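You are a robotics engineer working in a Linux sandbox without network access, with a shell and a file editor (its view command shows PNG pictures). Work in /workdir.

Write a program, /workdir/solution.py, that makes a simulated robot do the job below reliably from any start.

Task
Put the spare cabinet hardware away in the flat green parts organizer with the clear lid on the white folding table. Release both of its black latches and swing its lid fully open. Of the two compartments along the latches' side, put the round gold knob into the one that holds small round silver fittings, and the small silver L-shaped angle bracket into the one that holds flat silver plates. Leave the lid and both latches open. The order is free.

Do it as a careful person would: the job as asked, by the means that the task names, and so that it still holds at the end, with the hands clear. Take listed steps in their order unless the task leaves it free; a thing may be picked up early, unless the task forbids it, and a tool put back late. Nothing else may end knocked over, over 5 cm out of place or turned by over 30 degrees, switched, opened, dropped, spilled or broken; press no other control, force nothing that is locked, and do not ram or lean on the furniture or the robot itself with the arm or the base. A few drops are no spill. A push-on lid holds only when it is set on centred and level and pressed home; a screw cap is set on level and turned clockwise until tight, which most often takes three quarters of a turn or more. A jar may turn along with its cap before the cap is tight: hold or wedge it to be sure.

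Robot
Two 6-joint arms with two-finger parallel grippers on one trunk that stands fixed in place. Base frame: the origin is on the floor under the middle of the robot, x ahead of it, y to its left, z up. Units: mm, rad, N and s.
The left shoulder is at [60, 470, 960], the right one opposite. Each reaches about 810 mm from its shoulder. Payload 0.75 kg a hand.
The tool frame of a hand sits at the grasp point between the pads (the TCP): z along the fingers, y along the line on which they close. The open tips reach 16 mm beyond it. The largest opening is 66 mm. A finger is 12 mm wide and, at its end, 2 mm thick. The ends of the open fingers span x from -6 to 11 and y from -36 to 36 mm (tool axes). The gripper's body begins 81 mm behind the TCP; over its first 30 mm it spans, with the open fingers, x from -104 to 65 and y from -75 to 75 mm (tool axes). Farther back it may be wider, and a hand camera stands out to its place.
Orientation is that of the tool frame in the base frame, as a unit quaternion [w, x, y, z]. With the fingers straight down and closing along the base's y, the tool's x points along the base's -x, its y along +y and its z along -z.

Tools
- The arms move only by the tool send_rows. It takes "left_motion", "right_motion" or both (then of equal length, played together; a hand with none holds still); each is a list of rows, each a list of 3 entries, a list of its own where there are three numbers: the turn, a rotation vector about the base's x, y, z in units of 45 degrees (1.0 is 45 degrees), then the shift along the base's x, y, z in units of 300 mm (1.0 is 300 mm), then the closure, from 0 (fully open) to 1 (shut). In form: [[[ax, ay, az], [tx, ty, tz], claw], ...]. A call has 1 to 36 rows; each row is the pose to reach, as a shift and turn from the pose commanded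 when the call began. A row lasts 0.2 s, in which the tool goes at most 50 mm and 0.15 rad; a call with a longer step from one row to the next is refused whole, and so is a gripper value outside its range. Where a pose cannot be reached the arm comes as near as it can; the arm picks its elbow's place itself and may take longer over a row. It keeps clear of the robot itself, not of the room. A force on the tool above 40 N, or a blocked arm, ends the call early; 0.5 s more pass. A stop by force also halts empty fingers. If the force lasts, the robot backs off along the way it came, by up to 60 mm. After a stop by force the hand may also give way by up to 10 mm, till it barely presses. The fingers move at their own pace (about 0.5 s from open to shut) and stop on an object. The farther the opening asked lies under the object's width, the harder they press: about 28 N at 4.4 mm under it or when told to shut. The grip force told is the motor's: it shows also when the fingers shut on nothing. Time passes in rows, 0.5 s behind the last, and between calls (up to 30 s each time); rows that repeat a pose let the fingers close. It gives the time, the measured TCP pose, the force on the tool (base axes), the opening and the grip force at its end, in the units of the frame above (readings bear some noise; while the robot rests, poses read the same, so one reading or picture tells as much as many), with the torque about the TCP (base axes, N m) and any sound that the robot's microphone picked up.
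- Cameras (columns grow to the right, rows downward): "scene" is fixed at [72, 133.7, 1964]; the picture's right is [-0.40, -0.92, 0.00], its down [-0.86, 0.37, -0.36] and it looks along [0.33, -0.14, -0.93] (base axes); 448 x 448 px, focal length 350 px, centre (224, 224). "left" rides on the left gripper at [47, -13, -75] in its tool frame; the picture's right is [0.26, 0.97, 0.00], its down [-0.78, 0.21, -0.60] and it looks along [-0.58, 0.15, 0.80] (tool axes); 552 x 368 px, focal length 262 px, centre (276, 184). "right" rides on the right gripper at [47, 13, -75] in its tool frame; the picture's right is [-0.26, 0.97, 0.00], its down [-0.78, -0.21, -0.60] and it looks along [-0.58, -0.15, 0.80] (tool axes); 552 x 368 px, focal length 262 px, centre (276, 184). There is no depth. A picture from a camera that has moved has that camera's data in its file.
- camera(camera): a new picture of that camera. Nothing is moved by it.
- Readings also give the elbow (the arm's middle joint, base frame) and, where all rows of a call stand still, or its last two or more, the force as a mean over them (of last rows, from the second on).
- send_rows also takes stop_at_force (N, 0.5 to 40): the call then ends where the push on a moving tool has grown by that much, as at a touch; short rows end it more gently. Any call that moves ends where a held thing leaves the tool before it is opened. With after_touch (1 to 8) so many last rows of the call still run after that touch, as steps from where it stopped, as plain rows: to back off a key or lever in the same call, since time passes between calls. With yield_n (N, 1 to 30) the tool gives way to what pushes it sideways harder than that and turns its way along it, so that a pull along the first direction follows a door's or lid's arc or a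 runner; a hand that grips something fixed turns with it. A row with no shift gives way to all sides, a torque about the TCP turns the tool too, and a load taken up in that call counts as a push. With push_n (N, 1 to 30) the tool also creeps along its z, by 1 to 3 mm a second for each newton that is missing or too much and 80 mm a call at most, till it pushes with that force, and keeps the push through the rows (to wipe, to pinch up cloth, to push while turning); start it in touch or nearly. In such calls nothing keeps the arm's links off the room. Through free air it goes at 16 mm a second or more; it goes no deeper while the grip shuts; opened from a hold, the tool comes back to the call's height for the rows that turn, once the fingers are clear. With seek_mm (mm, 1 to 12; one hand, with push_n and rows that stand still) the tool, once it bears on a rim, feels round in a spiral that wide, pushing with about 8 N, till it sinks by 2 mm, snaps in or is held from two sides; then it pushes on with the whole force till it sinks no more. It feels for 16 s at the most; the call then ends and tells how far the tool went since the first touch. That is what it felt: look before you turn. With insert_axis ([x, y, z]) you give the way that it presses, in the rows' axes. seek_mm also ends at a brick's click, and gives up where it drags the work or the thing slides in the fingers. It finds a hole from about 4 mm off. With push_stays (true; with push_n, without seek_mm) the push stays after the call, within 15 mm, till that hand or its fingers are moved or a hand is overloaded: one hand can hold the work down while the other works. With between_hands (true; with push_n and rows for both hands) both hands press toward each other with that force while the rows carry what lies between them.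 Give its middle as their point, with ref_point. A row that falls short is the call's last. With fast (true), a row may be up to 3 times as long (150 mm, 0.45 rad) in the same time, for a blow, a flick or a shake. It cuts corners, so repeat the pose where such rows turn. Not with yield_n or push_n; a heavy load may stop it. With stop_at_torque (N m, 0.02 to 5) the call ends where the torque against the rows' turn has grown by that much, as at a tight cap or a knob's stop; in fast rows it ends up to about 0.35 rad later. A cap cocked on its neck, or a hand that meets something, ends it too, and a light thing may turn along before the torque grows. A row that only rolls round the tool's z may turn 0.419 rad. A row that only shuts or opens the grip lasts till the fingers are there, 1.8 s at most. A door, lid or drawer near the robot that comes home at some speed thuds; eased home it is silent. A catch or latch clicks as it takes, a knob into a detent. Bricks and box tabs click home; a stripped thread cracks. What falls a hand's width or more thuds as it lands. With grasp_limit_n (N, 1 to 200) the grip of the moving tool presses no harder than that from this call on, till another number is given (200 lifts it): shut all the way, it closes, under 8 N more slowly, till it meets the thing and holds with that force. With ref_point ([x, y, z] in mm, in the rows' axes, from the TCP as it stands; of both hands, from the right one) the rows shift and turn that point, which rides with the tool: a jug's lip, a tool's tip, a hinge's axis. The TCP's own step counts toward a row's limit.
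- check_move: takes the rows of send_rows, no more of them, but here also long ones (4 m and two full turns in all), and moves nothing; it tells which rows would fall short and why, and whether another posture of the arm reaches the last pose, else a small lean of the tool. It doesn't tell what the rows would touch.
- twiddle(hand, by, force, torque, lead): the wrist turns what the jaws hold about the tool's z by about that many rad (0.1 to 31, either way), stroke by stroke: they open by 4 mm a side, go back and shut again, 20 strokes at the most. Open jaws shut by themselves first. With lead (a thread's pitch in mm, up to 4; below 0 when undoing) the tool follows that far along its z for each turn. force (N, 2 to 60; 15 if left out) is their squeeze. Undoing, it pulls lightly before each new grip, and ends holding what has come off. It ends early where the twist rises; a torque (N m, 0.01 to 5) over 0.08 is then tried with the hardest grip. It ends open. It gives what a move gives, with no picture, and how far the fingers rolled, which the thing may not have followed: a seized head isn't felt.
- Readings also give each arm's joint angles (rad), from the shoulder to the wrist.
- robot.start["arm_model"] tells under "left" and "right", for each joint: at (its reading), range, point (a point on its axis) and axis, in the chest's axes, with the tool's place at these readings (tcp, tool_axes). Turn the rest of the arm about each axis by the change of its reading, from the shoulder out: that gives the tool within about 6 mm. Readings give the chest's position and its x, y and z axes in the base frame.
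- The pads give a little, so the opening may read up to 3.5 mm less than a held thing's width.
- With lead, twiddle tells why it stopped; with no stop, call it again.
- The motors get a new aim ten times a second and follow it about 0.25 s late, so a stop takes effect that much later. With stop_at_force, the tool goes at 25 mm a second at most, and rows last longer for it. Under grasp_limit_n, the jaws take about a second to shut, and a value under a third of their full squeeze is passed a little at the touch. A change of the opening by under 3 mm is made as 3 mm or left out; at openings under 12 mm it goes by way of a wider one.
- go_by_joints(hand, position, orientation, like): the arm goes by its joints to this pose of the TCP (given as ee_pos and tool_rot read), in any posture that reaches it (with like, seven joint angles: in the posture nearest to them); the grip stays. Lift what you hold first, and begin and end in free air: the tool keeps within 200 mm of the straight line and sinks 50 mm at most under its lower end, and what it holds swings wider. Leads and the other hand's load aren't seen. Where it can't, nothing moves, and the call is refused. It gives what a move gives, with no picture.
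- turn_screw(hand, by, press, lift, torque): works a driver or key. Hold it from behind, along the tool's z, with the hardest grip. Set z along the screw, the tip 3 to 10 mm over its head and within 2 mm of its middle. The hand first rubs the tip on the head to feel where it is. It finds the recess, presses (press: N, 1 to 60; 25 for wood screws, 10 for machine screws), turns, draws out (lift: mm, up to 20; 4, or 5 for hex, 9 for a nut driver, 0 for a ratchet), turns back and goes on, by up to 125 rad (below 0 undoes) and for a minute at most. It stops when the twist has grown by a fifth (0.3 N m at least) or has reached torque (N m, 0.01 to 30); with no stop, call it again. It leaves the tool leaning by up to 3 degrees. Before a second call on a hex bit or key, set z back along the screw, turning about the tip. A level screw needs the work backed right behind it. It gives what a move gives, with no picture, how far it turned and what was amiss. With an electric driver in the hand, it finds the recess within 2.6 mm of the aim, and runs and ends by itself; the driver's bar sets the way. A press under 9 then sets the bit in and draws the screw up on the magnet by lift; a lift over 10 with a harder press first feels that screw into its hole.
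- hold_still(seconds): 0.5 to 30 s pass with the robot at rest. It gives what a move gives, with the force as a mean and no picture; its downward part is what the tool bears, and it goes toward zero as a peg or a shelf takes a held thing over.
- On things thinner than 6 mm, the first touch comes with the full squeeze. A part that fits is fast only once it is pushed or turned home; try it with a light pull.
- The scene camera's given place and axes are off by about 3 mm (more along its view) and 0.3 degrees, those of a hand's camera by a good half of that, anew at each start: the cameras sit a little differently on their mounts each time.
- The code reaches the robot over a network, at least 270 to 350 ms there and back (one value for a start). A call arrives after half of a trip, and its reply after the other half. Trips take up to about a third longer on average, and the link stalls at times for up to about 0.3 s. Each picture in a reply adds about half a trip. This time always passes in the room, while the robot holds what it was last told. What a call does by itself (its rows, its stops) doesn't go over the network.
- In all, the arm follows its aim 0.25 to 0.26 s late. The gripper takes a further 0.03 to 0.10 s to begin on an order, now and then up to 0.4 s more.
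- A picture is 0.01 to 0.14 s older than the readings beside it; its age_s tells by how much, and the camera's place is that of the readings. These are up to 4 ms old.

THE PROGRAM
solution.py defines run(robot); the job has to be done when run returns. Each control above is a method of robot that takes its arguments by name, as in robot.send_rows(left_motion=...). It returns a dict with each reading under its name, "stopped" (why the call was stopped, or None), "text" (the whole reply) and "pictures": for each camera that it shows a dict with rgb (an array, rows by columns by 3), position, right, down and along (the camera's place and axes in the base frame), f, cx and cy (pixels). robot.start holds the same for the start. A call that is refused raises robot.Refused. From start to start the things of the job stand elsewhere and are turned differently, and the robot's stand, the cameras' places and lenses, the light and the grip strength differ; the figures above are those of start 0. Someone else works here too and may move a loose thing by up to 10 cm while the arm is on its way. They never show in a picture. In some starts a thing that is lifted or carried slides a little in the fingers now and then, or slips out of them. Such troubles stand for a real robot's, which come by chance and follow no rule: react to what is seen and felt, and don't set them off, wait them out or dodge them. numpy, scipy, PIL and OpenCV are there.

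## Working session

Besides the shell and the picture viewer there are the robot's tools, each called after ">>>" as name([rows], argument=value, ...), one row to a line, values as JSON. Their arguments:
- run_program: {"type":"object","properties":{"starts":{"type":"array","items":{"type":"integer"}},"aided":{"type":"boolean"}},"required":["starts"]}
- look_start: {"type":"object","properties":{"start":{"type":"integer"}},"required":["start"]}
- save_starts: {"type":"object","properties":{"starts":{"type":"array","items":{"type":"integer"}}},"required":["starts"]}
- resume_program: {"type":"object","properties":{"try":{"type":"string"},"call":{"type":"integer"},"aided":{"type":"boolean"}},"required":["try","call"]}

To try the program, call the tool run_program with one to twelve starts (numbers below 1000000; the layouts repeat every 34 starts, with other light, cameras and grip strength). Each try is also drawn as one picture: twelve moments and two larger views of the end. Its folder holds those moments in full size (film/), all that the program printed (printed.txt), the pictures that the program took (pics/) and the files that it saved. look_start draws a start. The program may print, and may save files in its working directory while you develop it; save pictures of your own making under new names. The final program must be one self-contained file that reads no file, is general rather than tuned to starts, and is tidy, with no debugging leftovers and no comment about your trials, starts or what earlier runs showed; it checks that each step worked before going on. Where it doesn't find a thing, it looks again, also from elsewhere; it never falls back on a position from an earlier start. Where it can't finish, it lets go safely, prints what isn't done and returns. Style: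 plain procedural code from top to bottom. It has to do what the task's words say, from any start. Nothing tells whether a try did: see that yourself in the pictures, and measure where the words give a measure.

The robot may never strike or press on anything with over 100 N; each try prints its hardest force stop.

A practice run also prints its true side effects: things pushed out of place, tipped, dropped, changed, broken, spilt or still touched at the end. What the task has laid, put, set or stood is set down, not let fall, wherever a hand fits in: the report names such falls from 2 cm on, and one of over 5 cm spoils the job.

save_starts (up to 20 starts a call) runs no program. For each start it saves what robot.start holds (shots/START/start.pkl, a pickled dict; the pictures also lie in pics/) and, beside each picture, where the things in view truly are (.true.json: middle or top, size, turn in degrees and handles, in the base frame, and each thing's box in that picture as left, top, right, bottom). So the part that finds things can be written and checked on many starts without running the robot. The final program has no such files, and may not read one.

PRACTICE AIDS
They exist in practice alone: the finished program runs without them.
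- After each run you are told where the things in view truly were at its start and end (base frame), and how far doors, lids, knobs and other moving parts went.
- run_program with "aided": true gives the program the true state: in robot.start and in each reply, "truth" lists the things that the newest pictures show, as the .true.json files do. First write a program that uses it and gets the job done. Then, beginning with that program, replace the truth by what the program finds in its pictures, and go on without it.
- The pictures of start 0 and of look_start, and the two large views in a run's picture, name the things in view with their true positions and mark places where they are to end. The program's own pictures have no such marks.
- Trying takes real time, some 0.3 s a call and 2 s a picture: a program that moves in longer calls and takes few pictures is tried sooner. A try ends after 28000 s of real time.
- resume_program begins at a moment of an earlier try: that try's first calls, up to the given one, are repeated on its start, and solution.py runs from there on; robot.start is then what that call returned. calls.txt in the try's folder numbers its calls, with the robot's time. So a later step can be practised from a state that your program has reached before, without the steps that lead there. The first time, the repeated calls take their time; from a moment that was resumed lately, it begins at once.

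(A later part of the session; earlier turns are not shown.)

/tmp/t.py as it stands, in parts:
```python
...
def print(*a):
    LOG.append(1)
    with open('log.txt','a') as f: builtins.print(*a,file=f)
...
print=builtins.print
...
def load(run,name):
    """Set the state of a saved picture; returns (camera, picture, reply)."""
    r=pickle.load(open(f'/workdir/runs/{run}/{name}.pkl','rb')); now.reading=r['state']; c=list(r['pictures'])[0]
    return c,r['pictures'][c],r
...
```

View /workdir/runs/053_start2056/film.png

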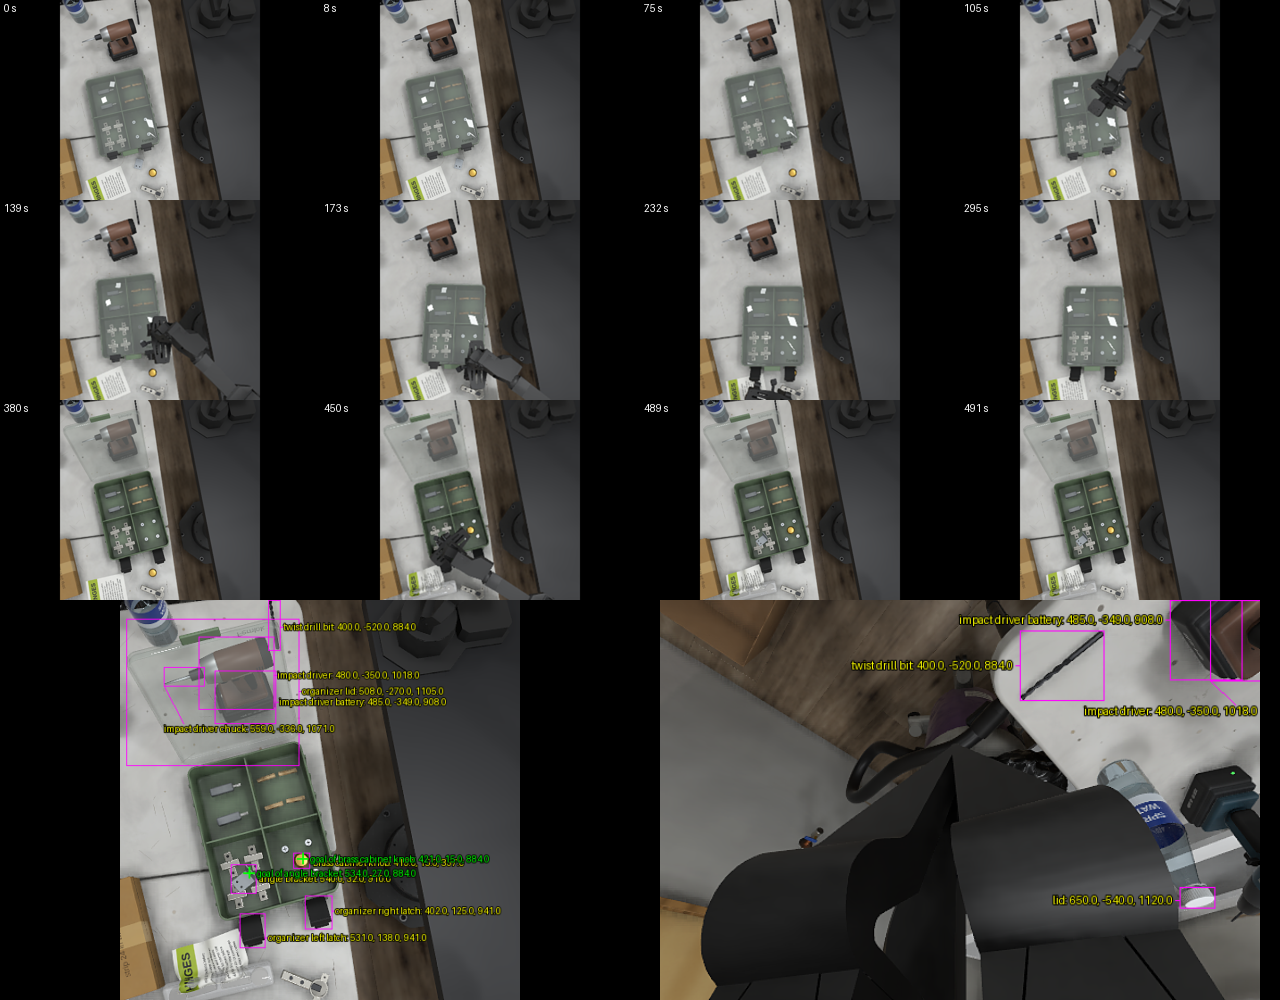

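View /workdir/runs/053_start2061/film.png

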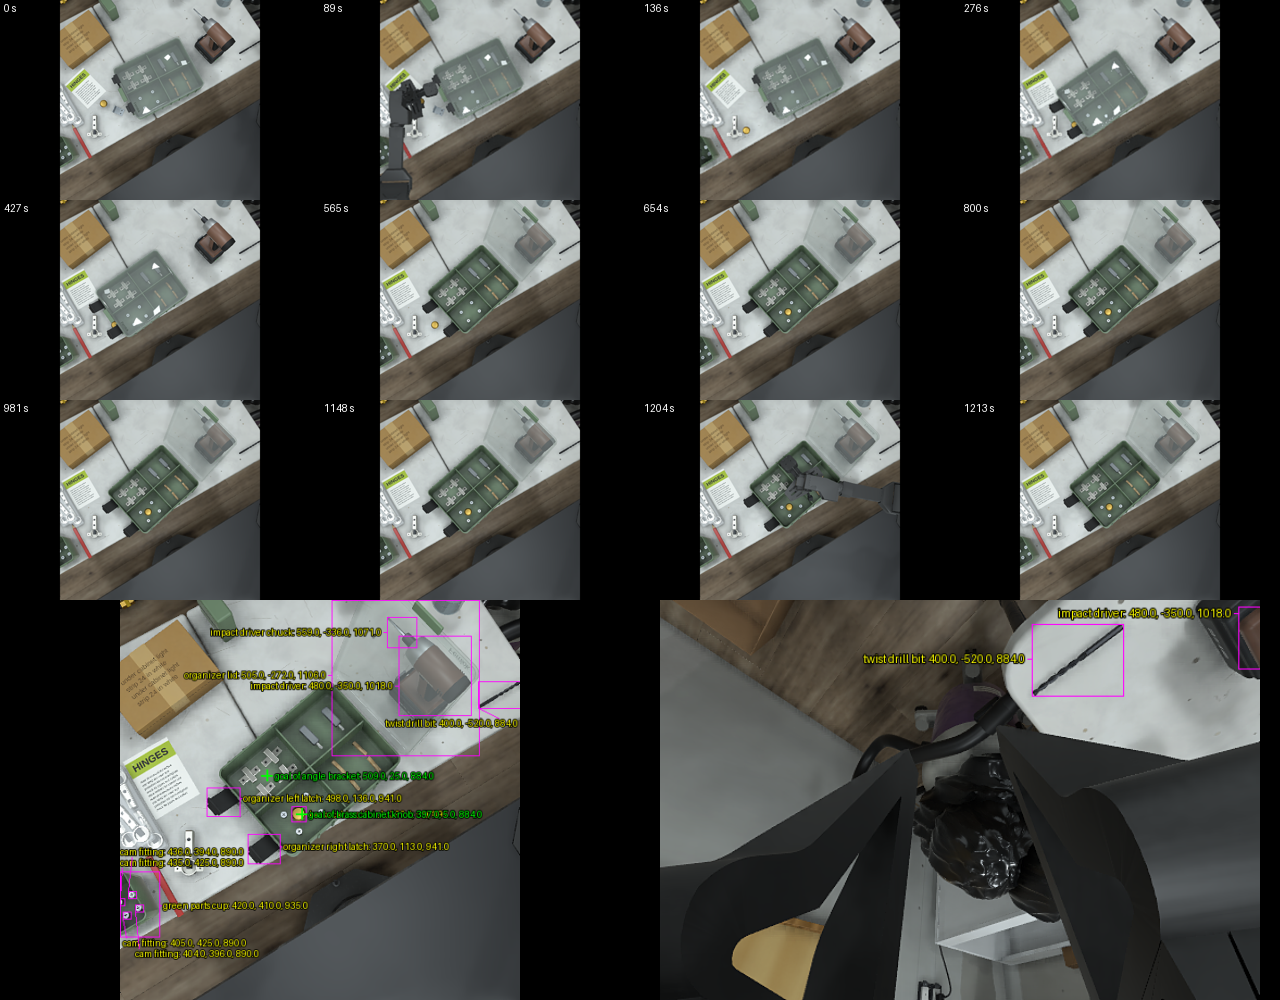

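```bash
cd /workdir; ls runs/053_start2056 runs/053_start2056/pics | head -150 | tr '\n' ' '; head -30 runs/053_start2056/calls.txt; cat dev/sheet.py; cat mk mkfinal; cat dev/e22.py
```

```text
runs/053_start2056: calls.txt film film.png pics printed.txt solution.py  runs/053_start2056/pics: 000_left.json 000_left.png 000_right.json 000_right.png 000_scene.json 000_scene.png 001_scene.json 001_scene.png 005_scene.json 005_scene.png 006_scene.json 006_scene.png 007_scene.json 007_scene.png 009_left.json 009_left.png 012_left.json 012_left.png 014_left.json 014_left.png 017_left.json 017_left.png 020_left.json 020_left.png 040_left.json 040_left.png 044_right.json 044_right.png 056_scene.json 056_scene.png 067_scene.json 067_scene.png 070_left.json 070_left.png 086_left.json 086_left.png 088_left.json 088_left.png 101_left.json 101_left.png 103_left.json 103_left.png 118_left.json 118_left.png 120_left.json 120_left.png 132_left.json 132_left.png 135_scene.json 135_scene.png 137_left.json 137_left.png 139_left.json 139_left.png 141_left.json 141_left.png 144_left.json 144_left.png 146_left.json 146_left.png 148_left.json 148_left.png 150_left.json 150_left.png 152_left.json 152_left.png 159_scene.json 159_scene.png 160_scene.json 160_scene.png 162_left.json 162_left.png 164_left.json 164_left.png 176_scene.json 176_scene.png 178_left.json 178_left.png 180_left.json 180_left.png 202_scene.json 202_scene.png 208_scene.json 208_scene.png 209_scene.json 209_scene.png 211_left.json 211_left.png 213_left.json 213_left.png 217_left.json 217_left.png 226_left.json 226_left.png 237_left.json 237_left.png 239_left.json 239_left.png 243_left.json 243_left.png 253_left.json 253_left.png 263_left.json 263_left.png 265_scene.json 265_scene.png 267_left.json 267_left.png 269_left.json 269_left.png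 271_scene.json 271_scene.png 272_scene.json 272_scene.png 273_scene.json 273_scene.png 274_scene.json 274_scene.png 275_scene.json 275_scene.png 1 0.2 s camera
2 4.5 s send_rows
3 6.5 s send_rows
4 6.9 s camera
5 7.8 s camera
6 38.3 s camera
7 42.8 s send_rows
8 43.2 s camera
9 47.5 s send_rows
10 47.9 s camera
11 49.5 s send_rows
12 49.9 s camera
13 58.4 s send_rows
14 58.7 s camera
15 60.6 s send_rows
16 61.6 s send_rows
17 62.0 s camera
18 63.7 s send_rows
19 64.9 s send_rows
20 66.0 s send_rows
21 67.0 s send_rows
22 68.7 s send_rows
23 69.9 s send_rows
24 73.4 s send_rows
25 74.4 s send_rows
26 75.4 s send_rows
27 76.5 s send_rows
28 77.7 s send_rows
29 78.8 s send_rows
30 80.0 s send_rows
import sys
from PIL import Image, ImageDraw
d=sys.argv[1]; names=sys.argv[2:]
W,H=400,290; cols=4
S=Image.new('RGB',(W*cols,H*((len(names)+cols-1)//cols)))
for i,n in enumerate(names):
    im=Image.open(f'{d}/pics/{n}.png').convert('RGB')
    if 'scene' in n: im=im.crop((90,110,390,328))
    im=im.resize((W,int(W*im.height/im.width)),Image.LANCZOS)
    ImageDraw.Draw(im).text((3,3),n,fill=(255,255,0)); S.paste(im,(W*(i%cols),H*(i//cols)))
S.save('/workdir/dev/sheet0.png')
#!/bin/bash
cd /workdir; cat src/[0-9]*.py src/x_aid.py dev/$1.py > solution.py; python -c "import ast;ast.parse(open('/workdir/solution.py').read())"
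#!/usr/bin/env python3
"""Build solution.py from src/[0-9]*.py without the development calls."""
import ast, glob, re, sys
DEV = {'tell','note','spy','dump','dump_latch','dump_spot','dev_start','dev_end','dev_trace'}
text = ''.join(open(f).read() for f in sorted(glob.glob('/workdir/src/[0-9]*.py')))
drop = set()
for n in ast.walk(ast.parse(text)):
    if isinstance(n, ast.Expr) and isinstance(n.value, ast.Call) and getattr(n.value.func, 'id', '') in DEV:
        drop |= set(range(n.lineno, n.end_lineno + 1))
text = ''.join(l for i, l in enumerate(text.splitlines(True), 1) if i not in drop)
text = re.sub(r'\bsay\(', 'print(', text)
ast.parse(text)
open(sys.argv[1] if len(sys.argv) > 1 else '/workdir/solution.py', 'w').write(text)
print(len(text.splitlines()), 'lines; longest', max(map(len, text.splitlines())))

def dev_start(robot):
    if 'truth' in robot.start: now.true0=true_org(robot.start)
    pickle.dump(robot.start,open('start.pkl','wb'))
    class Wrap:
        def __getattr__(s,k): return getattr(robot,k)
        def camera(s,**k): now.last_pic=robot.camera(**k); return now.last_pic
    now.robot=Wrap(); now.last_pic=robot.start
def dev_end():
    spy('scene'); say('cpu %.0f t %.0f'%(time.process_time(),now.reading['t']))
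_run=run
def run(robot):
    try: _run(robot)
    except Exception:
        import traceback; say(traceback.format_exc())
```

```bash
cd /workdir; python dev/sheet.py runs/053_start2056 005_scene 009_left 012_left 014_left 017_left 020_left 040_left 056_scene 067_scene 070_left 135_scene 137_left 139_left 141_left 144_left 146_left 148_left 150_left 152_left 159_scene; cp dev/sheet0.png dev/sheet1.png; python dev/sheet.py runs/053_start2056 160_scene 162_left 164_left 176_scene 178_left 180_left 202_scene 208_scene 211_left 213_left 217_left 226_left; cat runs/053_start2056/printed.txt; sed -n 118,185p runs/053_start2056/calls.txt | tr '\n' ';'
```

```text
Setback: the knob isn't found.
118 228.8 s send_rows;119 229.1 s camera;120 232.3 s send_rows;121 232.6 s camera;122 235.1 s send_rows;123 235.4 s camera;124 238.4 s send_rows;125 238.8 s camera;126 241.2 s send_rows;127 241.5 s camera;128 243.3 s send_rows;129 243.6 s camera;130 245.4 s send_rows;131 246.4 s go_by_joints;132 248.1 s send_rows;133 249.2 s go_by_joints;134 252.3 s send_rows;135 252.6 s camera;136 253.5 s camera;137 257.5 s send_rows;138 257.8 s camera;139 261.4 s send_rows;140 261.8 s camera;141 295.0 s send_rows;142 299.2 s send_rows;143 300.3 s send_rows;144 302.3 s send_rows;145 305.2 s send_rows;146 306.6 s send_rows;147 308.1 s send_rows;148 309.1 s go_by_joints;149 313.5 s send_rows;150 313.8 s camera;151 318.1 s send_rows;152 318.4 s camera;153 320.1 s send_rows;154 320.5 s camera;155 322.0 s send_rows;156 323.2 s send_rows;157 324.2 s send_rows;158 325.3 s send_rows;159 326.3 s send_rows;160 327.4 s send_rows;161 328.4 s send_rows;162 329.5 s send_rows;163 330.7 s send_rows;164 332.0 s send_rows;165 333.0 s send_rows;166 334.1 s send_rows;167 335.1 s send_rows;168 336.1 s send_rows;169 337.2 s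 send_rows;170 338.8 s send_rows;171 341.2 s send_rows;172 342.8 s send_rows;173 344.1 s send_rows;174 347.7 s send_rows;175 348.1 s camera;176 358.5 s send_rows;177 362.9 s send_rows;178 367.6 s send_rows;179 379.4 s send_rows;180 379.7 s camera;181 380.6 s camera;182 384.6 s send_rows;183 384.9 s camera;184 389.7 s send_rows;185 390.1 s camera;
```

View /workdir/dev/sheet1.png

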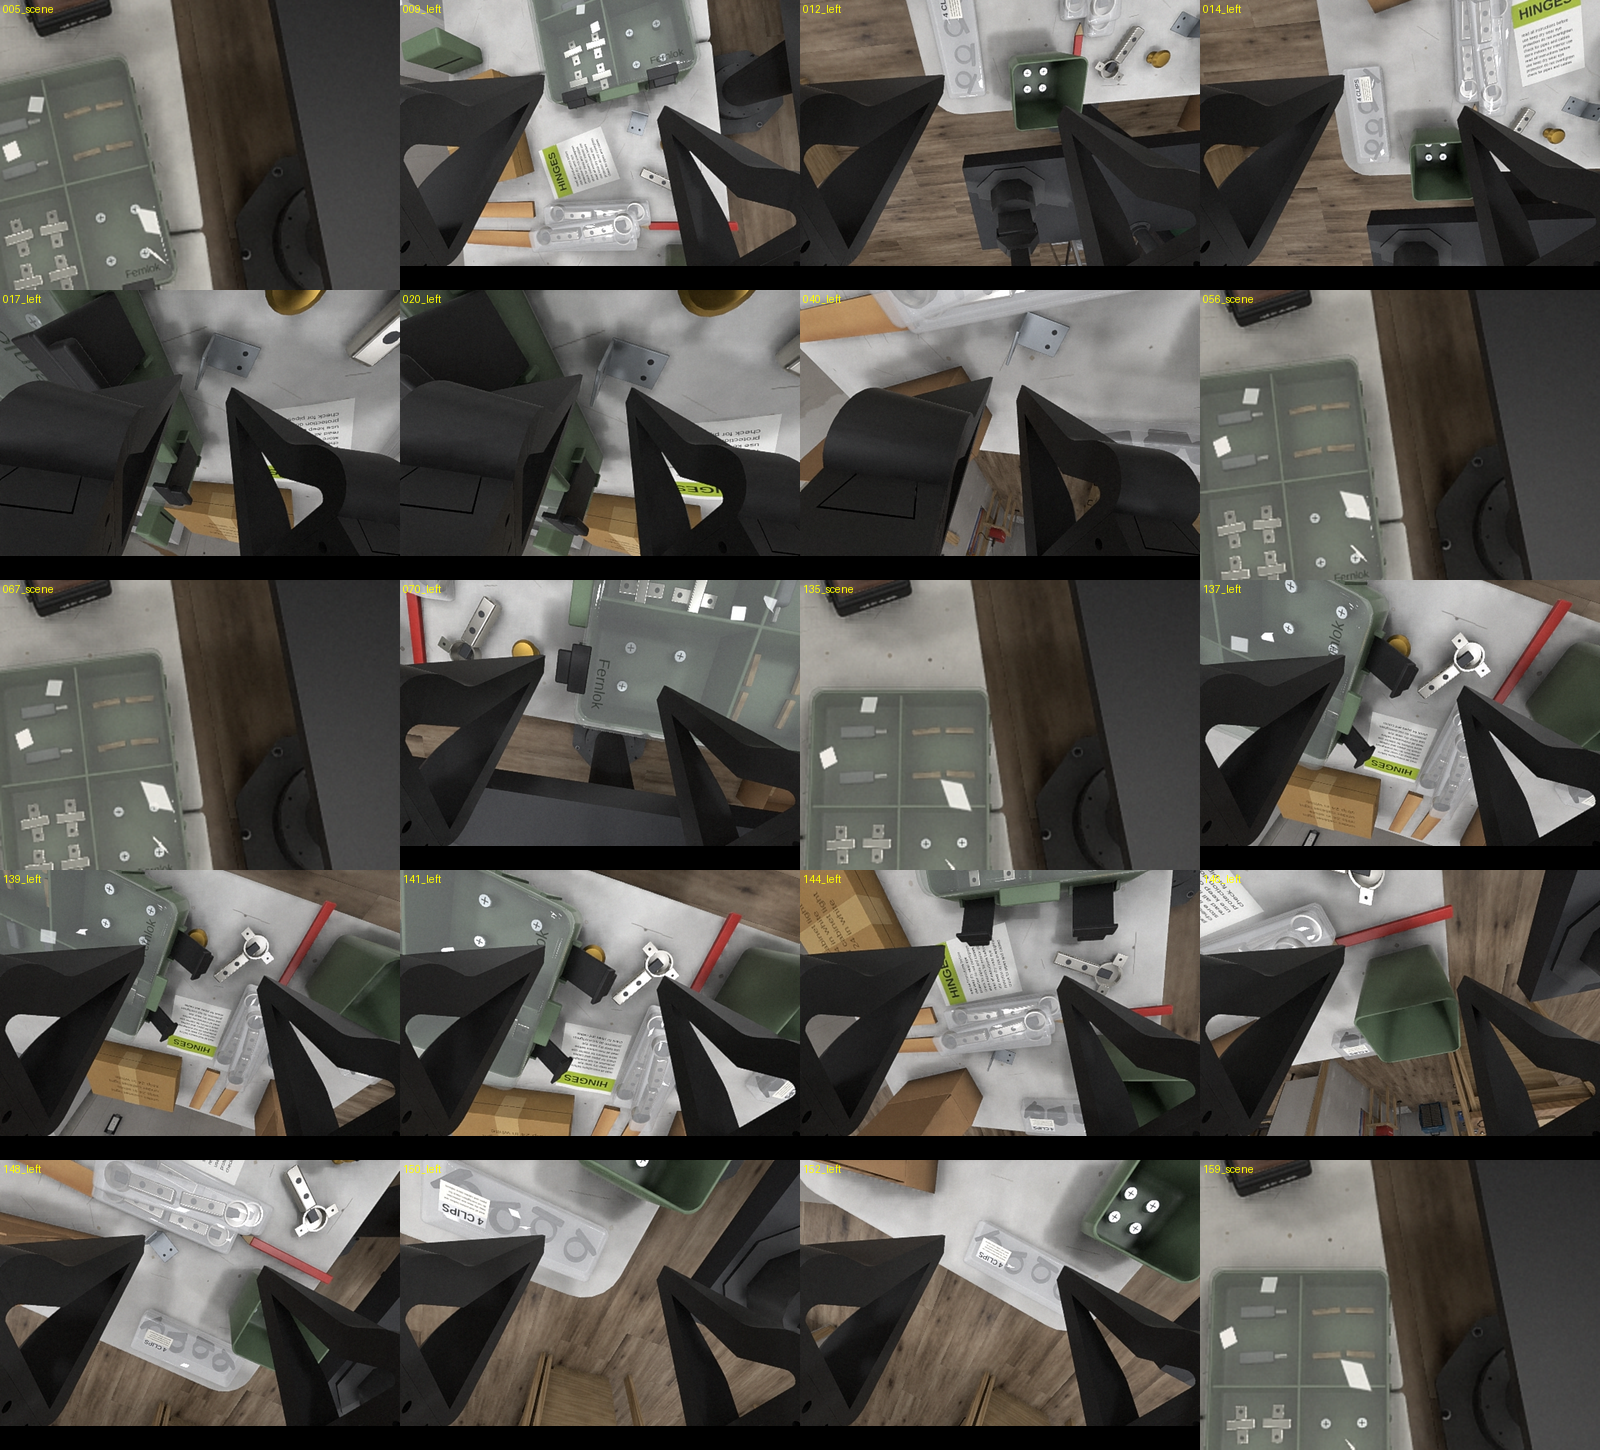

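View /workdir/dev/sheet0.png

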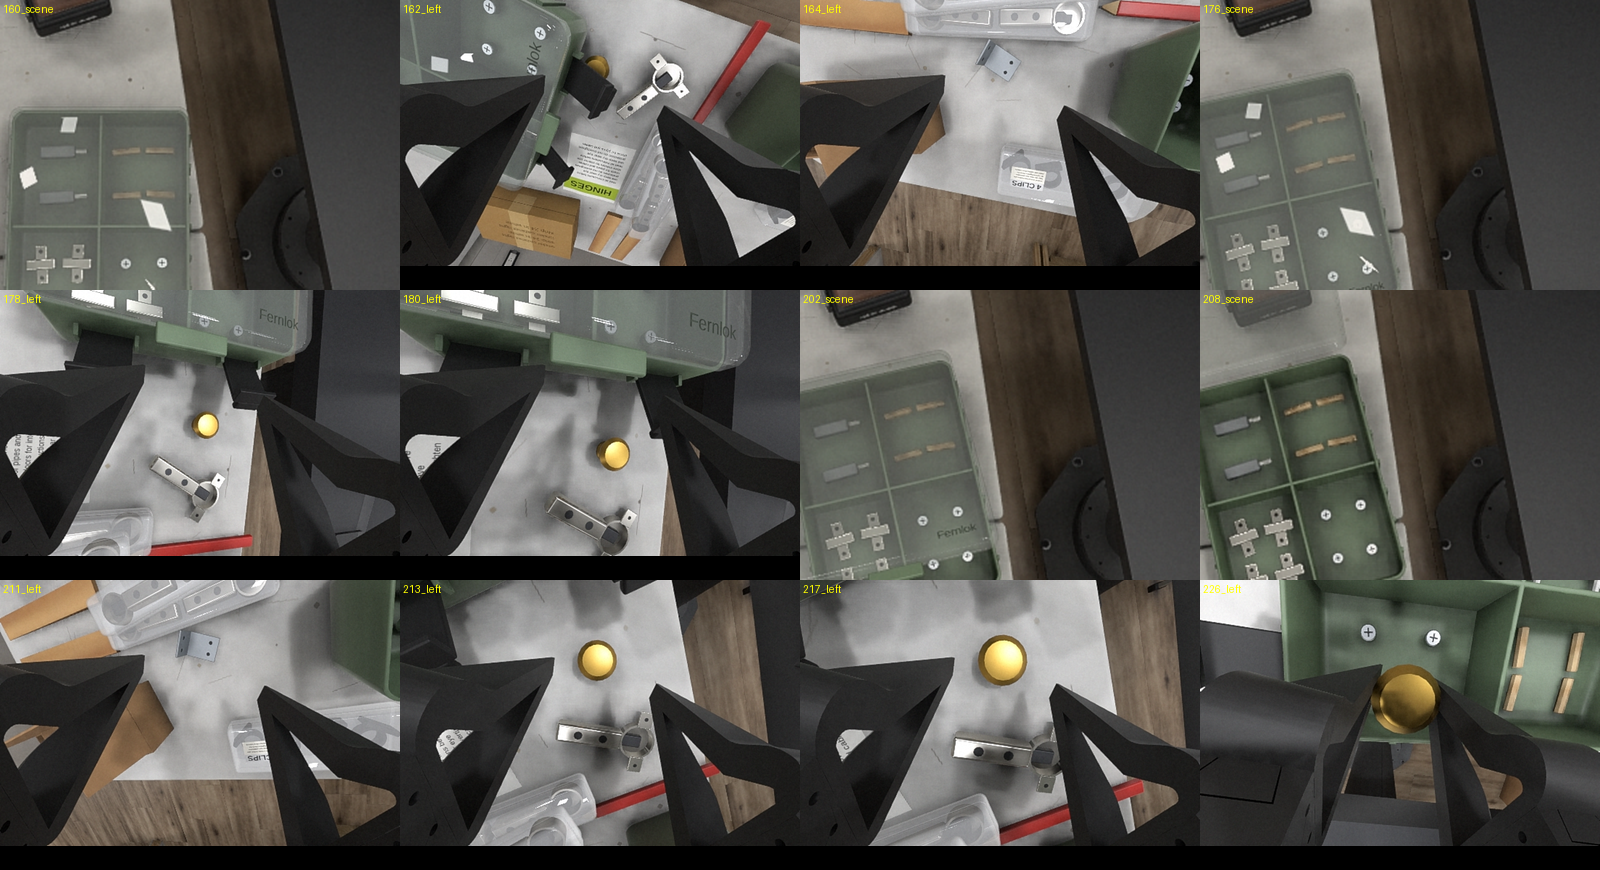

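```bash
cd /workdir; python dev/sheet.py runs/053_start2056 237_left 239_left 243_left 253_left 263_left 267_left 269_left 040_left; cp dev/sheet0.png dev/sheet1.png; ls runs/053_start2061/pics | grep png | tr '\n' ' '
```

```text
000_left.png 000_right.png 000_scene.png 001_scene.png 005_scene.png 006_scene.png 007_scene.png 009_left.png 012_left.png 014_left.png 018_right.png 021_right.png 023_right.png 027_left.png 032_left.png 054_left.png 057_scene.png 060_left.png 063_left.png 080_left.png 091_scene.png 093_left.png 107_left.png 109_left.png 120_left.png 123_left.png 137_left.png 139_left.png 150_left.png 153_scene.png 155_left.png 158_scene.png 160_left.png 164_left.png 185_left.png 187_scene.png 189_left.png 192_left.png 196_scene.png 198_left.png 200_left.png 202_left.png 205_left.png 209_left.png 212_left.png 216_left.png 229_scene.png 231_left.png 233_left.png 236_left.png 245_scene.png 246_scene.png 248_left.png 260_scene.png 269_scene.png 271_left.png 273_left.png 294_scene.png 300_scene.png 301_scene.png 303_left.png 305_left.png 309_left.png 315_left.png 327_left.png 329_left.png 332_scene.png 334_left.png 336_left.png 338_left.png 342_left.png 354_scene.png 356_left.png 358_left.png 361_scene.png 363_left.png 365_left.png 367_left.png 371_left.png 378_scene.png 380_left.png 382_left.png 385_left.png 388_scene.png 390_left.png 392_left.png 394_left.png 398_left.png 407_scene.png 409_left.png 411_left.png 419_scene.png 421_left.png 423_left.png 426_left.png 429_scene.png 431_left.png 433_left.png 435_left.png 438_left.png 442_left.png 453_scene.png 455_left.png 457_left.png 461_left.png 472_scene.png 474_left.png 476_left.png 479_scene.png 481_left.png 483_left.png 485_left.png 488_left.png 492_left.png 503_scene.png 505_left.png 507_left.png 509_left.png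 511_left.png 513_left.png 515_left.png 522_scene.png 524_left.png 526_left.png 528_left.png 530_left.png 532_left.png 535_scene.png 537_left.png 539_left.png 541_left.png 543_left.png 547_left.png 558_scene.png 560_left.png 562_left.png 564_left.png 566_left.png 568_left.png 570_scene.png 571_scene.png 572_scene.png 577_scene.png 586_scene.png 588_scene.png 589_scene.png 
```

View /workdir/dev/sheet1.png

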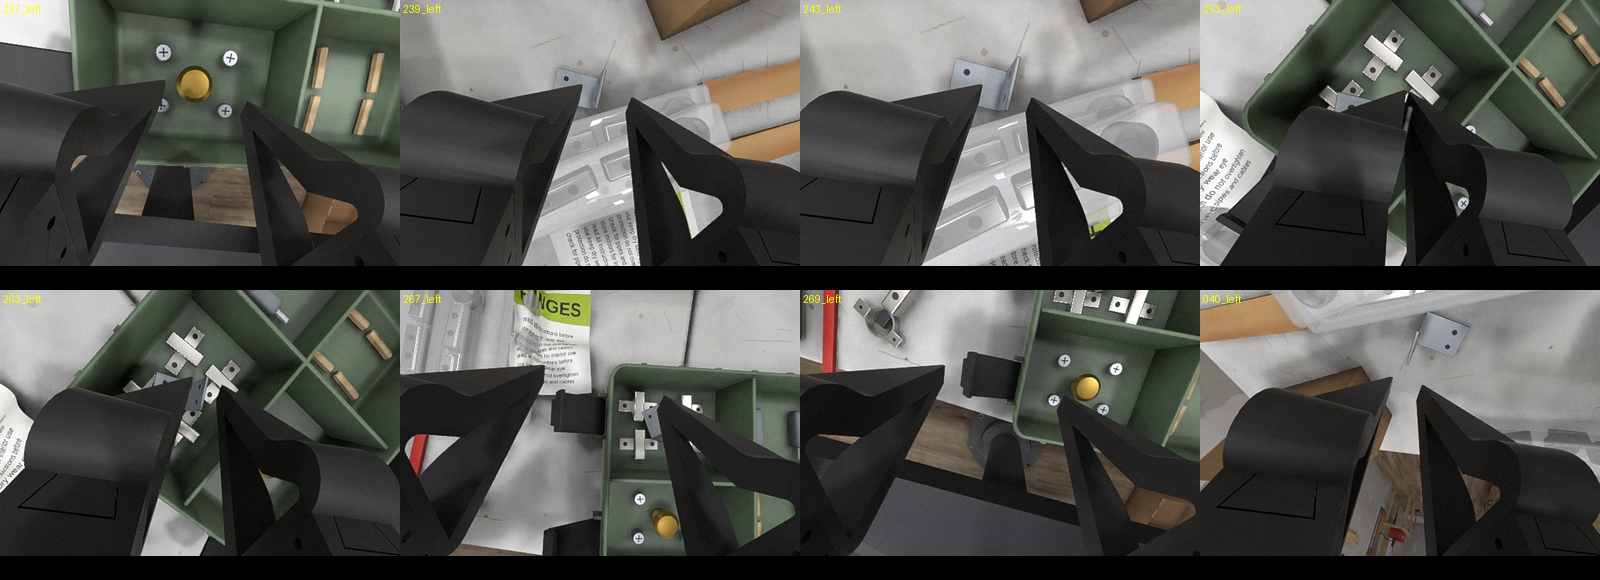

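```bash
cd /workdir; python dev/sheet.py runs/053_start2061 009_left 012_left 014_left 027_left 032_left 054_left 060_left 063_left 080_left 155_left 160_left 164_left 185_left 189_left 192_left 198_left 209_left 212_left 216_left 231_left 329_left 336_left 338_left 342_left; grep -n -i -E "stop|force" runs/053_start2061/calls.txt | head
```

```text
(no output)
```

View /workdir/dev/sheet0.png

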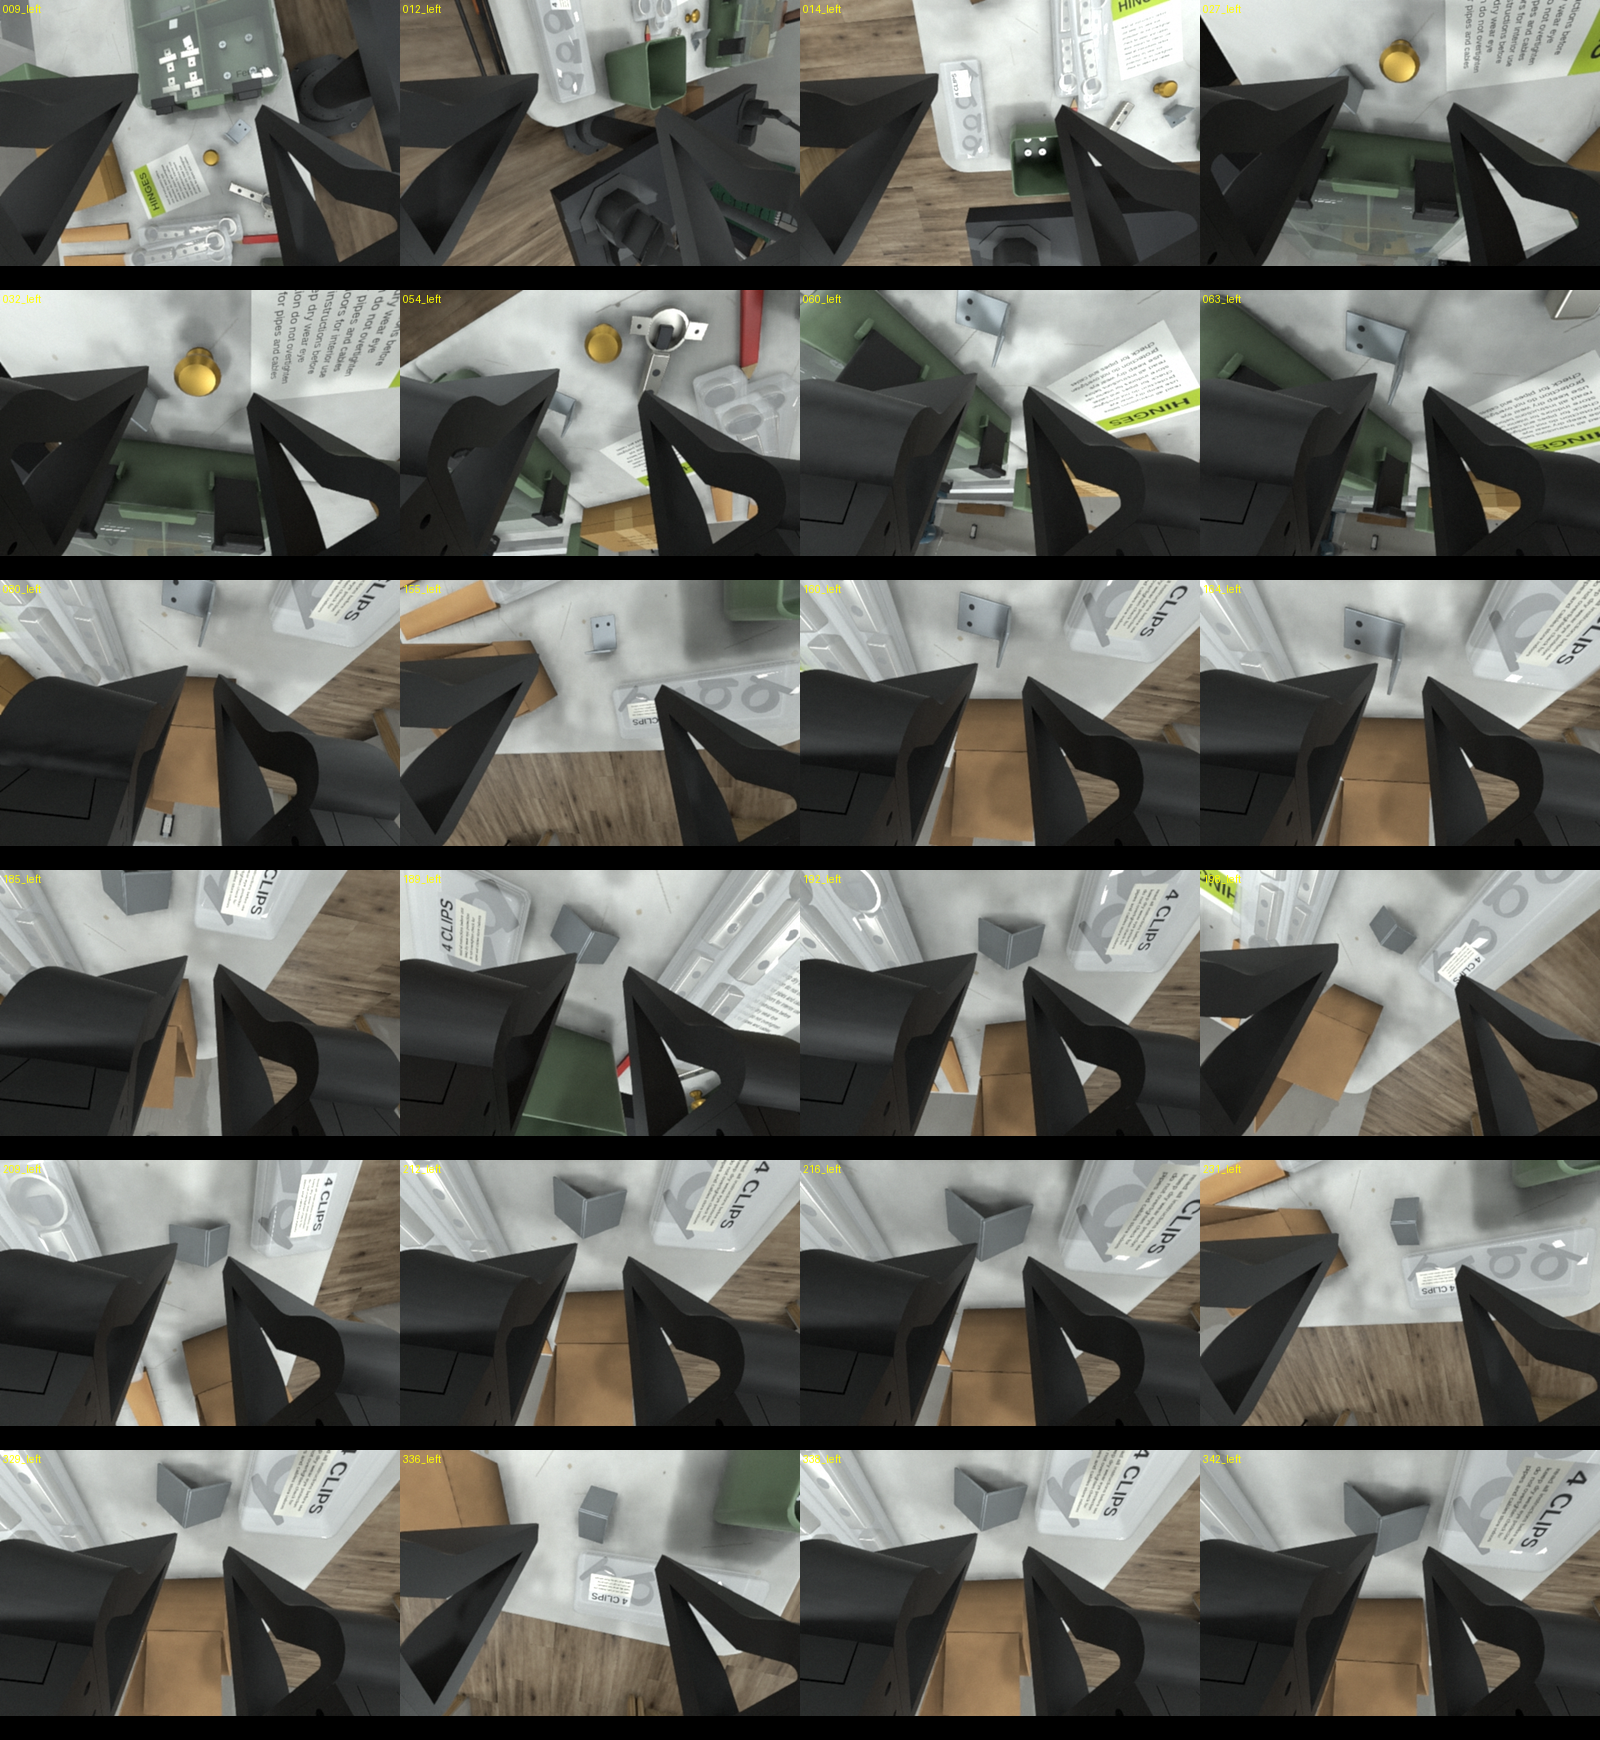

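```bash
cd /workdir; cp solution.py dev/final_b.py; cat src/x_aid.py; ls src; echo; cat dev/p18.py | head -60; cat dev/base.py | head -60; cat dev/lg.sh; sed -n 140,170p runs/053_start2061/calls.txt | tr '\n' ';'
```

```text
# ======== dev helpers
import pickle, time
from PIL import Image
np.set_printoptions(precision=1, suppress=True, linewidth=170)
def truth(r,name):
    t=r.get('truth') or []
    if isinstance(t,dict): t=t['things']
    for x in t:
        if x['name']==name: return x
def parts(r):
    return [(x['name'][10:],x.get('now')) if 'now' in x else (x['centre'][:2],x['yaw']) for x in r['truth'] if x['name'].startswith('organizer ') or x['name']=='parts organizer']
def true_org(r):
    l=truth(r,'organizer lid'); a=np.array(l['axis']); u=unit([-a[1],a[0],0])
    o=np.array(l['pivot'])+161*u; o[2]=0
    return o,np.column_stack([u,np.cross(Z,u),Z])
def snap(c,name):
    r=dict(now.robot.camera(camera=c))
    r['state']={k:v for k,v in now.reading.items() if k not in('pictures','text','truth')}
    pickle.dump(r,open(name+'.pkl','wb')); Image.fromarray(r['pictures'][c]['rgb']).save(name+'.png')
    return r
import builtins
LOG=[]
def print(*a):
    LOG.append(1)
    with open('log.txt','a') as f: builtins.print(*a,file=f)
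def say(*a): print(*a); builtins.print(*a)
def begin(robot):
    now.robot, now.reading = robot, robot.start
    now.offset={h:np.zeros(3) for h in HANDS}; now.bias={h:np.zeros(6) for h in HANDS}
    now.aim={h:joints(h) for h in HANDS}; now.claw={h:0. for h in HANDS}; now.adrift={h:False for h in HANDS}; now.edge=260; now.loaded={h:False for h in HANDS}; now.calibrated={h:False for h in HANDS}; now.latch={-1:0.,1:0.}; now.lid=0.; now.cup=now.driver=None
def tell(h,tag=''):
    p,R=pose(h); t=now.reading['text']
    print(tag,h,'t',now.reading['t'],'tip',now.axes.T@(p+R@TIP-now.origin),'F',now.reading[h+'_force'],'w',width(h),now.reading['stopped'] or '', '' if t.startswith('t:') else t.split('t: ')[0], [l for l in t.split('\n') if 'sound' in l] or '')
def note(*a): print('   ',*[('%.2f'%x if isinstance(x,(float,np.floating)) else np.round(np.array(x,float),2).tolist() if isinstance(x,list) else x) for x in a])
def spy(c='left'):
    if 'truth' not in now.robot.start: return
    r=now.robot.camera(camera=c); out=[]
    for x in r['truth']:
        if x['name'].startswith('organizer ') and 'now' in x: out.append('%s %.0f'%(x['name'][10:],x['now']))
    if truth(r,'organizer lid'):
        o,A=true_org(r); out+=['moved',(o-now.true0[0])@now.true0[1][:,:2],'%.1f'%np.degrees(rotvec(A@now.true0[1].T)[2])]
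    print('      TRUE',*out)
def start_up(robot):
    begin(robot)
    if 'truth' in robot.start: now.true0=true_org(robot.start)
    V={c:view_of(c,p) for c,p in robot.start['pictures'].items()}
    find_organizer(V['scene']); survey(V['scene'],V['left'])

def dump_latch(view,side,hand):
    if 'truth' not in now.robot.start: return
    r=now.robot.camera(camera=hand); x=truth(r,'organizer %s latch'%('right' if side>0 else 'left'))
    if x: pickle.dump(dict(view={k:(v.astype('float16') if getattr(v,'size',0)>99 else v) for k,v in vars(view).items()},origin=now.origin,axes=now.axes,side=side,angle=x['now'],latch=dict(now.latch)),open('latch%03d.pkl'%len(LOG),'wb'))

def dump(name,**more):
    pack=lambda v:SimpleNamespace(**{k:(x.astype('float16') if getattr(x,'size',0)>999 else x) for k,x in vars(v).items()})
    st={k:v for k,v in vars(now).items() if k not in('robot','table_views','reading','last_pic')}
    st['reading']={k:v for k,v in now.reading.items() if k not in('pictures','truth')}
    st['table_views']={h:[pack(v) for v in vs] for h,vs in now.table_views.items()}
    pickle.dump(dict(state=st,**{k:pack(v) if hasattr(v,'light') else v for k,v in more.items()}),open('%s%03d.pkl'%(name,len(LOG)),'wb'))

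def dump_spot(view,thing,radius):
    if 'truth' not in now.robot.start or thing.name!='bracket': return
    x=truth(now.last_pic,'angle bracket')
    pickle.dump(dict(view={k:(v.astype('float16') if getattr(v,'size',0)>999 else v) for k,v in vars(view).items()},origin=now.origin,axes=now.axes,edge=now.edge,spot=thing.spot,levels=thing.levels,radius=radius,true=x),open('spot%03d.pkl'%len(LOG),'wb'))

def dev_trace():
    import traceback; print(traceback.format_exc()[-700:])
1_core.py
2_see.py
3_plan.py
4_act.py
5_look.py
6_latch.py
7_lid.py
8_carry.py
9a_room.py
9b_main.py
x_aid.py
x_off.py

exec(open('/workdir/dev/all.py').read())
r=layout(32); now.things=true_things(r); now.latch={-1:60,1:60}; now.lid=104
now.origin,now.axes=np.array([426,-17,0.]),turn(Z,np.radians(102))
top=at(123,-18,FLOOR+27); way=at(75,-57,top[2])-top
R = attitudes(50, 10, 12)[:, None]
p = on_tip(top + np.array([80 * Z, 10 * Z, way, way + 80 * Z]), R)
for hand in HANDS:
    q=solve(hand,p,R); k=np.flatnonzero(continuous(q)); g=room_gap(hand,q[k],0,obstacles(FLOOR)); print(hand,top,len(k),g.min(1).max(),g.max(0), g[:,:2].min(1).max())
import numpy as np, cv2, pickle
from scipy.spatial.transform import Rotation as Rot
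from PIL import Image
np.set_printoptions(precision=2, suppress=True, linewidth=160)
def qmat(q): return Rot.from_quat([q[1],q[2],q[3],q[0]]).as_matrix()
def unit(v):
    v=np.asarray(v,float); return v/np.linalg.norm(v)
def frame(z,x):
    z=unit(z); x=unit(np.asarray(x,float)-z*np.dot(x,z)); return np.column_stack([x,np.cross(z,x),z])
class S: verbose=True
def init(robot):
    S.robot=robot; S.r=robot.start; S.cmd={}; S.claw={'left':0.,'right':0.}; S.log=[]
    for h in('left','right'):
        S.cmd[h]=(np.array(S.r[h+'_ee_pos']),qmat(S.r[h+'_tool_rot']))
def pose(h): return np.array(S.r[h+'_ee_pos']),qmat(S.r[h+'_tool_rot'])
def move(h,p,R=None,claw=None,step=45,**kw):
    p0,R0=S.cmd[h]; p=np.array(p,float)
    if R is None: R=R0
    if claw is None: claw=S.claw[h]
    rv=Rot.from_matrix(R@R0.T).as_rotvec(); d=p-p0
    n=int(max(1,np.ceil(np.linalg.norm(d)/step),np.ceil(np.linalg.norm(rv)/0.14)))
    rows=[[list(rv*k/n/(np.pi/4)),list(d*k/n/300),float(claw)] for k in range(1,n+1)]
    if ik(h,p,R) is None: print('UNREACHABLE',p); return
    qb=joints(h)
    S.r=S.robot.send_rows(**{h+'_motion':rows},**kw)
    S.cmd[h]=(p,R); S.claw[h]=claw
    if S.r['stopped']: S.cmd[h]=pose(h)
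    a,b=pose(h)
    S.log.append((h,qb,ik(h,p,R),joints(h),S.r[h+'_force'],a,b)); pickle.dump(S.log,open('log.pkl','wb'))
    if not S.r['text'].startswith('t:'): print(S.r['text'].split('t: ')[0])
    if S.verbose: print(h,'to',p.round(),'err',(a-p).round(1),'F',S.r[h+'_force'],'w',S.r[h+'_width'],S.r['stopped'] or '')
    return S.r
def snap(c,name):
    r=S.robot.camera(camera=c)
    Image.fromarray(r['pictures'][c]['rgb']).save(name+'.png')
    r=dict(r); r['state']={k:v for k,v in S.r.items() if k not in('pictures','text','truth')}
    pickle.dump(r,open(name+'.pkl','wb'))
    return r
def truth(r,name):
    t=r['truth']
    if isinstance(t,dict): t=t['things']
    for x in t:
        if x['name']==name: return x

def parts(r):
    return [(x['name'][10:],x.get('now')) if 'now' in x else (x['name'],x['centre'],x['yaw']) for x in r['truth'] if x['name'].startswith('organizer ') or x['name']=='parts organizer']
CAM={'left':np.array([[.26,.97,0],[-.78,.21,-.6],[-.58,.15,.8]]).T,'right':np.array([[-.26,.97,0],[-.78,-.21,-.6],[-.58,-.15,.8]]).T}
def org(r):
    l=truth(r,'organizer lid'); a=np.array(l['axis']); u=unit([-a[1],a[0],0]); v=np.cross([0,0,1],u)
    o=np.array(l['pivot'])+161*u; o[2]=0
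    return o,np.column_stack([u,v,[0,0,1]])
SH={'left':np.array([60.,470,960]),'right':np.array([60.,-470,960])}
SG={'left':np.array([-1,1,1,-1,1,-1.]),'right':np.ones(6)}
LO=np.array([-3.054,-1.815,0.25,-3.054,-1.832,-3.054]); HI=np.array([3.054,1.2217,3.106,3.054,2.199,3.054])
L1=np.hypot(300,60); A1=np.arctan2(60,300); L2=300.; L3=200.
T0=np.array([[0,0,1.],[0,1,0],[-1,0,0]])
def rx(a): c,s=np.cos(a),np.sin(a); return np.array([[1,0,0],[0,c,-s],[0,s,c]])
def ry(a): c,s=np.cos(a),np.sin(a); return np.array([[c,0,s],[0,1,0],[-s,0,c]])
def rz(a): c,s=np.cos(a),np.sin(a); return np.array([[c,-s,0],[s,c,0],[0,0,1]])
def fk(h,q):
#!/bin/bash
# lg.sh run [grep -v pattern]
for d in /workdir/runs/$1_start*; do echo "== ${d##*start}"; grep -Ev "${2:-zzz}" $d/log.txt | sed -E 's/ (left|right) t [0-9.]+//; s/left latch/L/; s/right latch/R/; s/ +/ /g; s/\(the readings.*//' | cut -c1-${3:-150} | awk '/^ TRUE/{printf " |%s", substr($0,6); next}{printf "\n%s",$0}'; echo; done
140 288.6 s send_rows;141 290.1 s send_rows;142 291.1 s send_rows;143 292.1 s send_rows;144 293.7 s send_rows;145 294.9 s send_rows;146 296.3 s send_rows;147 297.3 s send_rows;148 298.4 s send_rows;149 299.6 s send_rows;150 300.7 s send_rows;151 301.8 s send_rows;152 303.1 s send_rows;153 304.5 s send_rows;154 305.5 s send_rows;155 307.1 s send_rows;156 308.1 s go_by_joints;157 309.6 s send_rows;158 309.9 s camera;159 313.7 s send_rows;160 314.0 s camera;161 323.3 s send_rows;162 323.6 s camera;163 325.3 s send_rows;164 330.4 s send_rows;165 330.7 s camera;166 335.7 s send_rows;167 338.7 s send_rows;168 339.0 s camera;169 342.7 s send_rows;170 342.9 s camera;
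```

```bash
cd /workdir; python - <<'E'
import json,glob
seen={}
for f in sorted(glob.glob('shots/*/pics/*.true.json')):
    d=json.load(open(f))
    L=d if isinstance(d,list) else d.get('things',d)
    cup=[t for t in L if t['name']=='green parts cup']
    if not cup: continue
    c=cup[0]['middle']
    for t in L:
        if 'middle' in t and not any(k in t['name'] for k in('organizer','knob','bracket','cam fit','mounting','dowel','screw')):
            key=(t['name'],round((t['middle'][0]-c[0])/10),round((t['middle'][1]-c[1])/10))
            seen.setdefault(key,[t,c,0])[2]+=1
for k,(t,c,n) in sorted(seen.items()):
    print(n,t['name'],[round(t['middle'][0]-c[0]),round(t['middle'][1]-c[1]),t['middle'][2]],t.get('size'),t.get('turn'))
E
```

```text
Traceback (most recent call last):
  File "<stdin>", line 8, in <module>
KeyError: 'middle'
```

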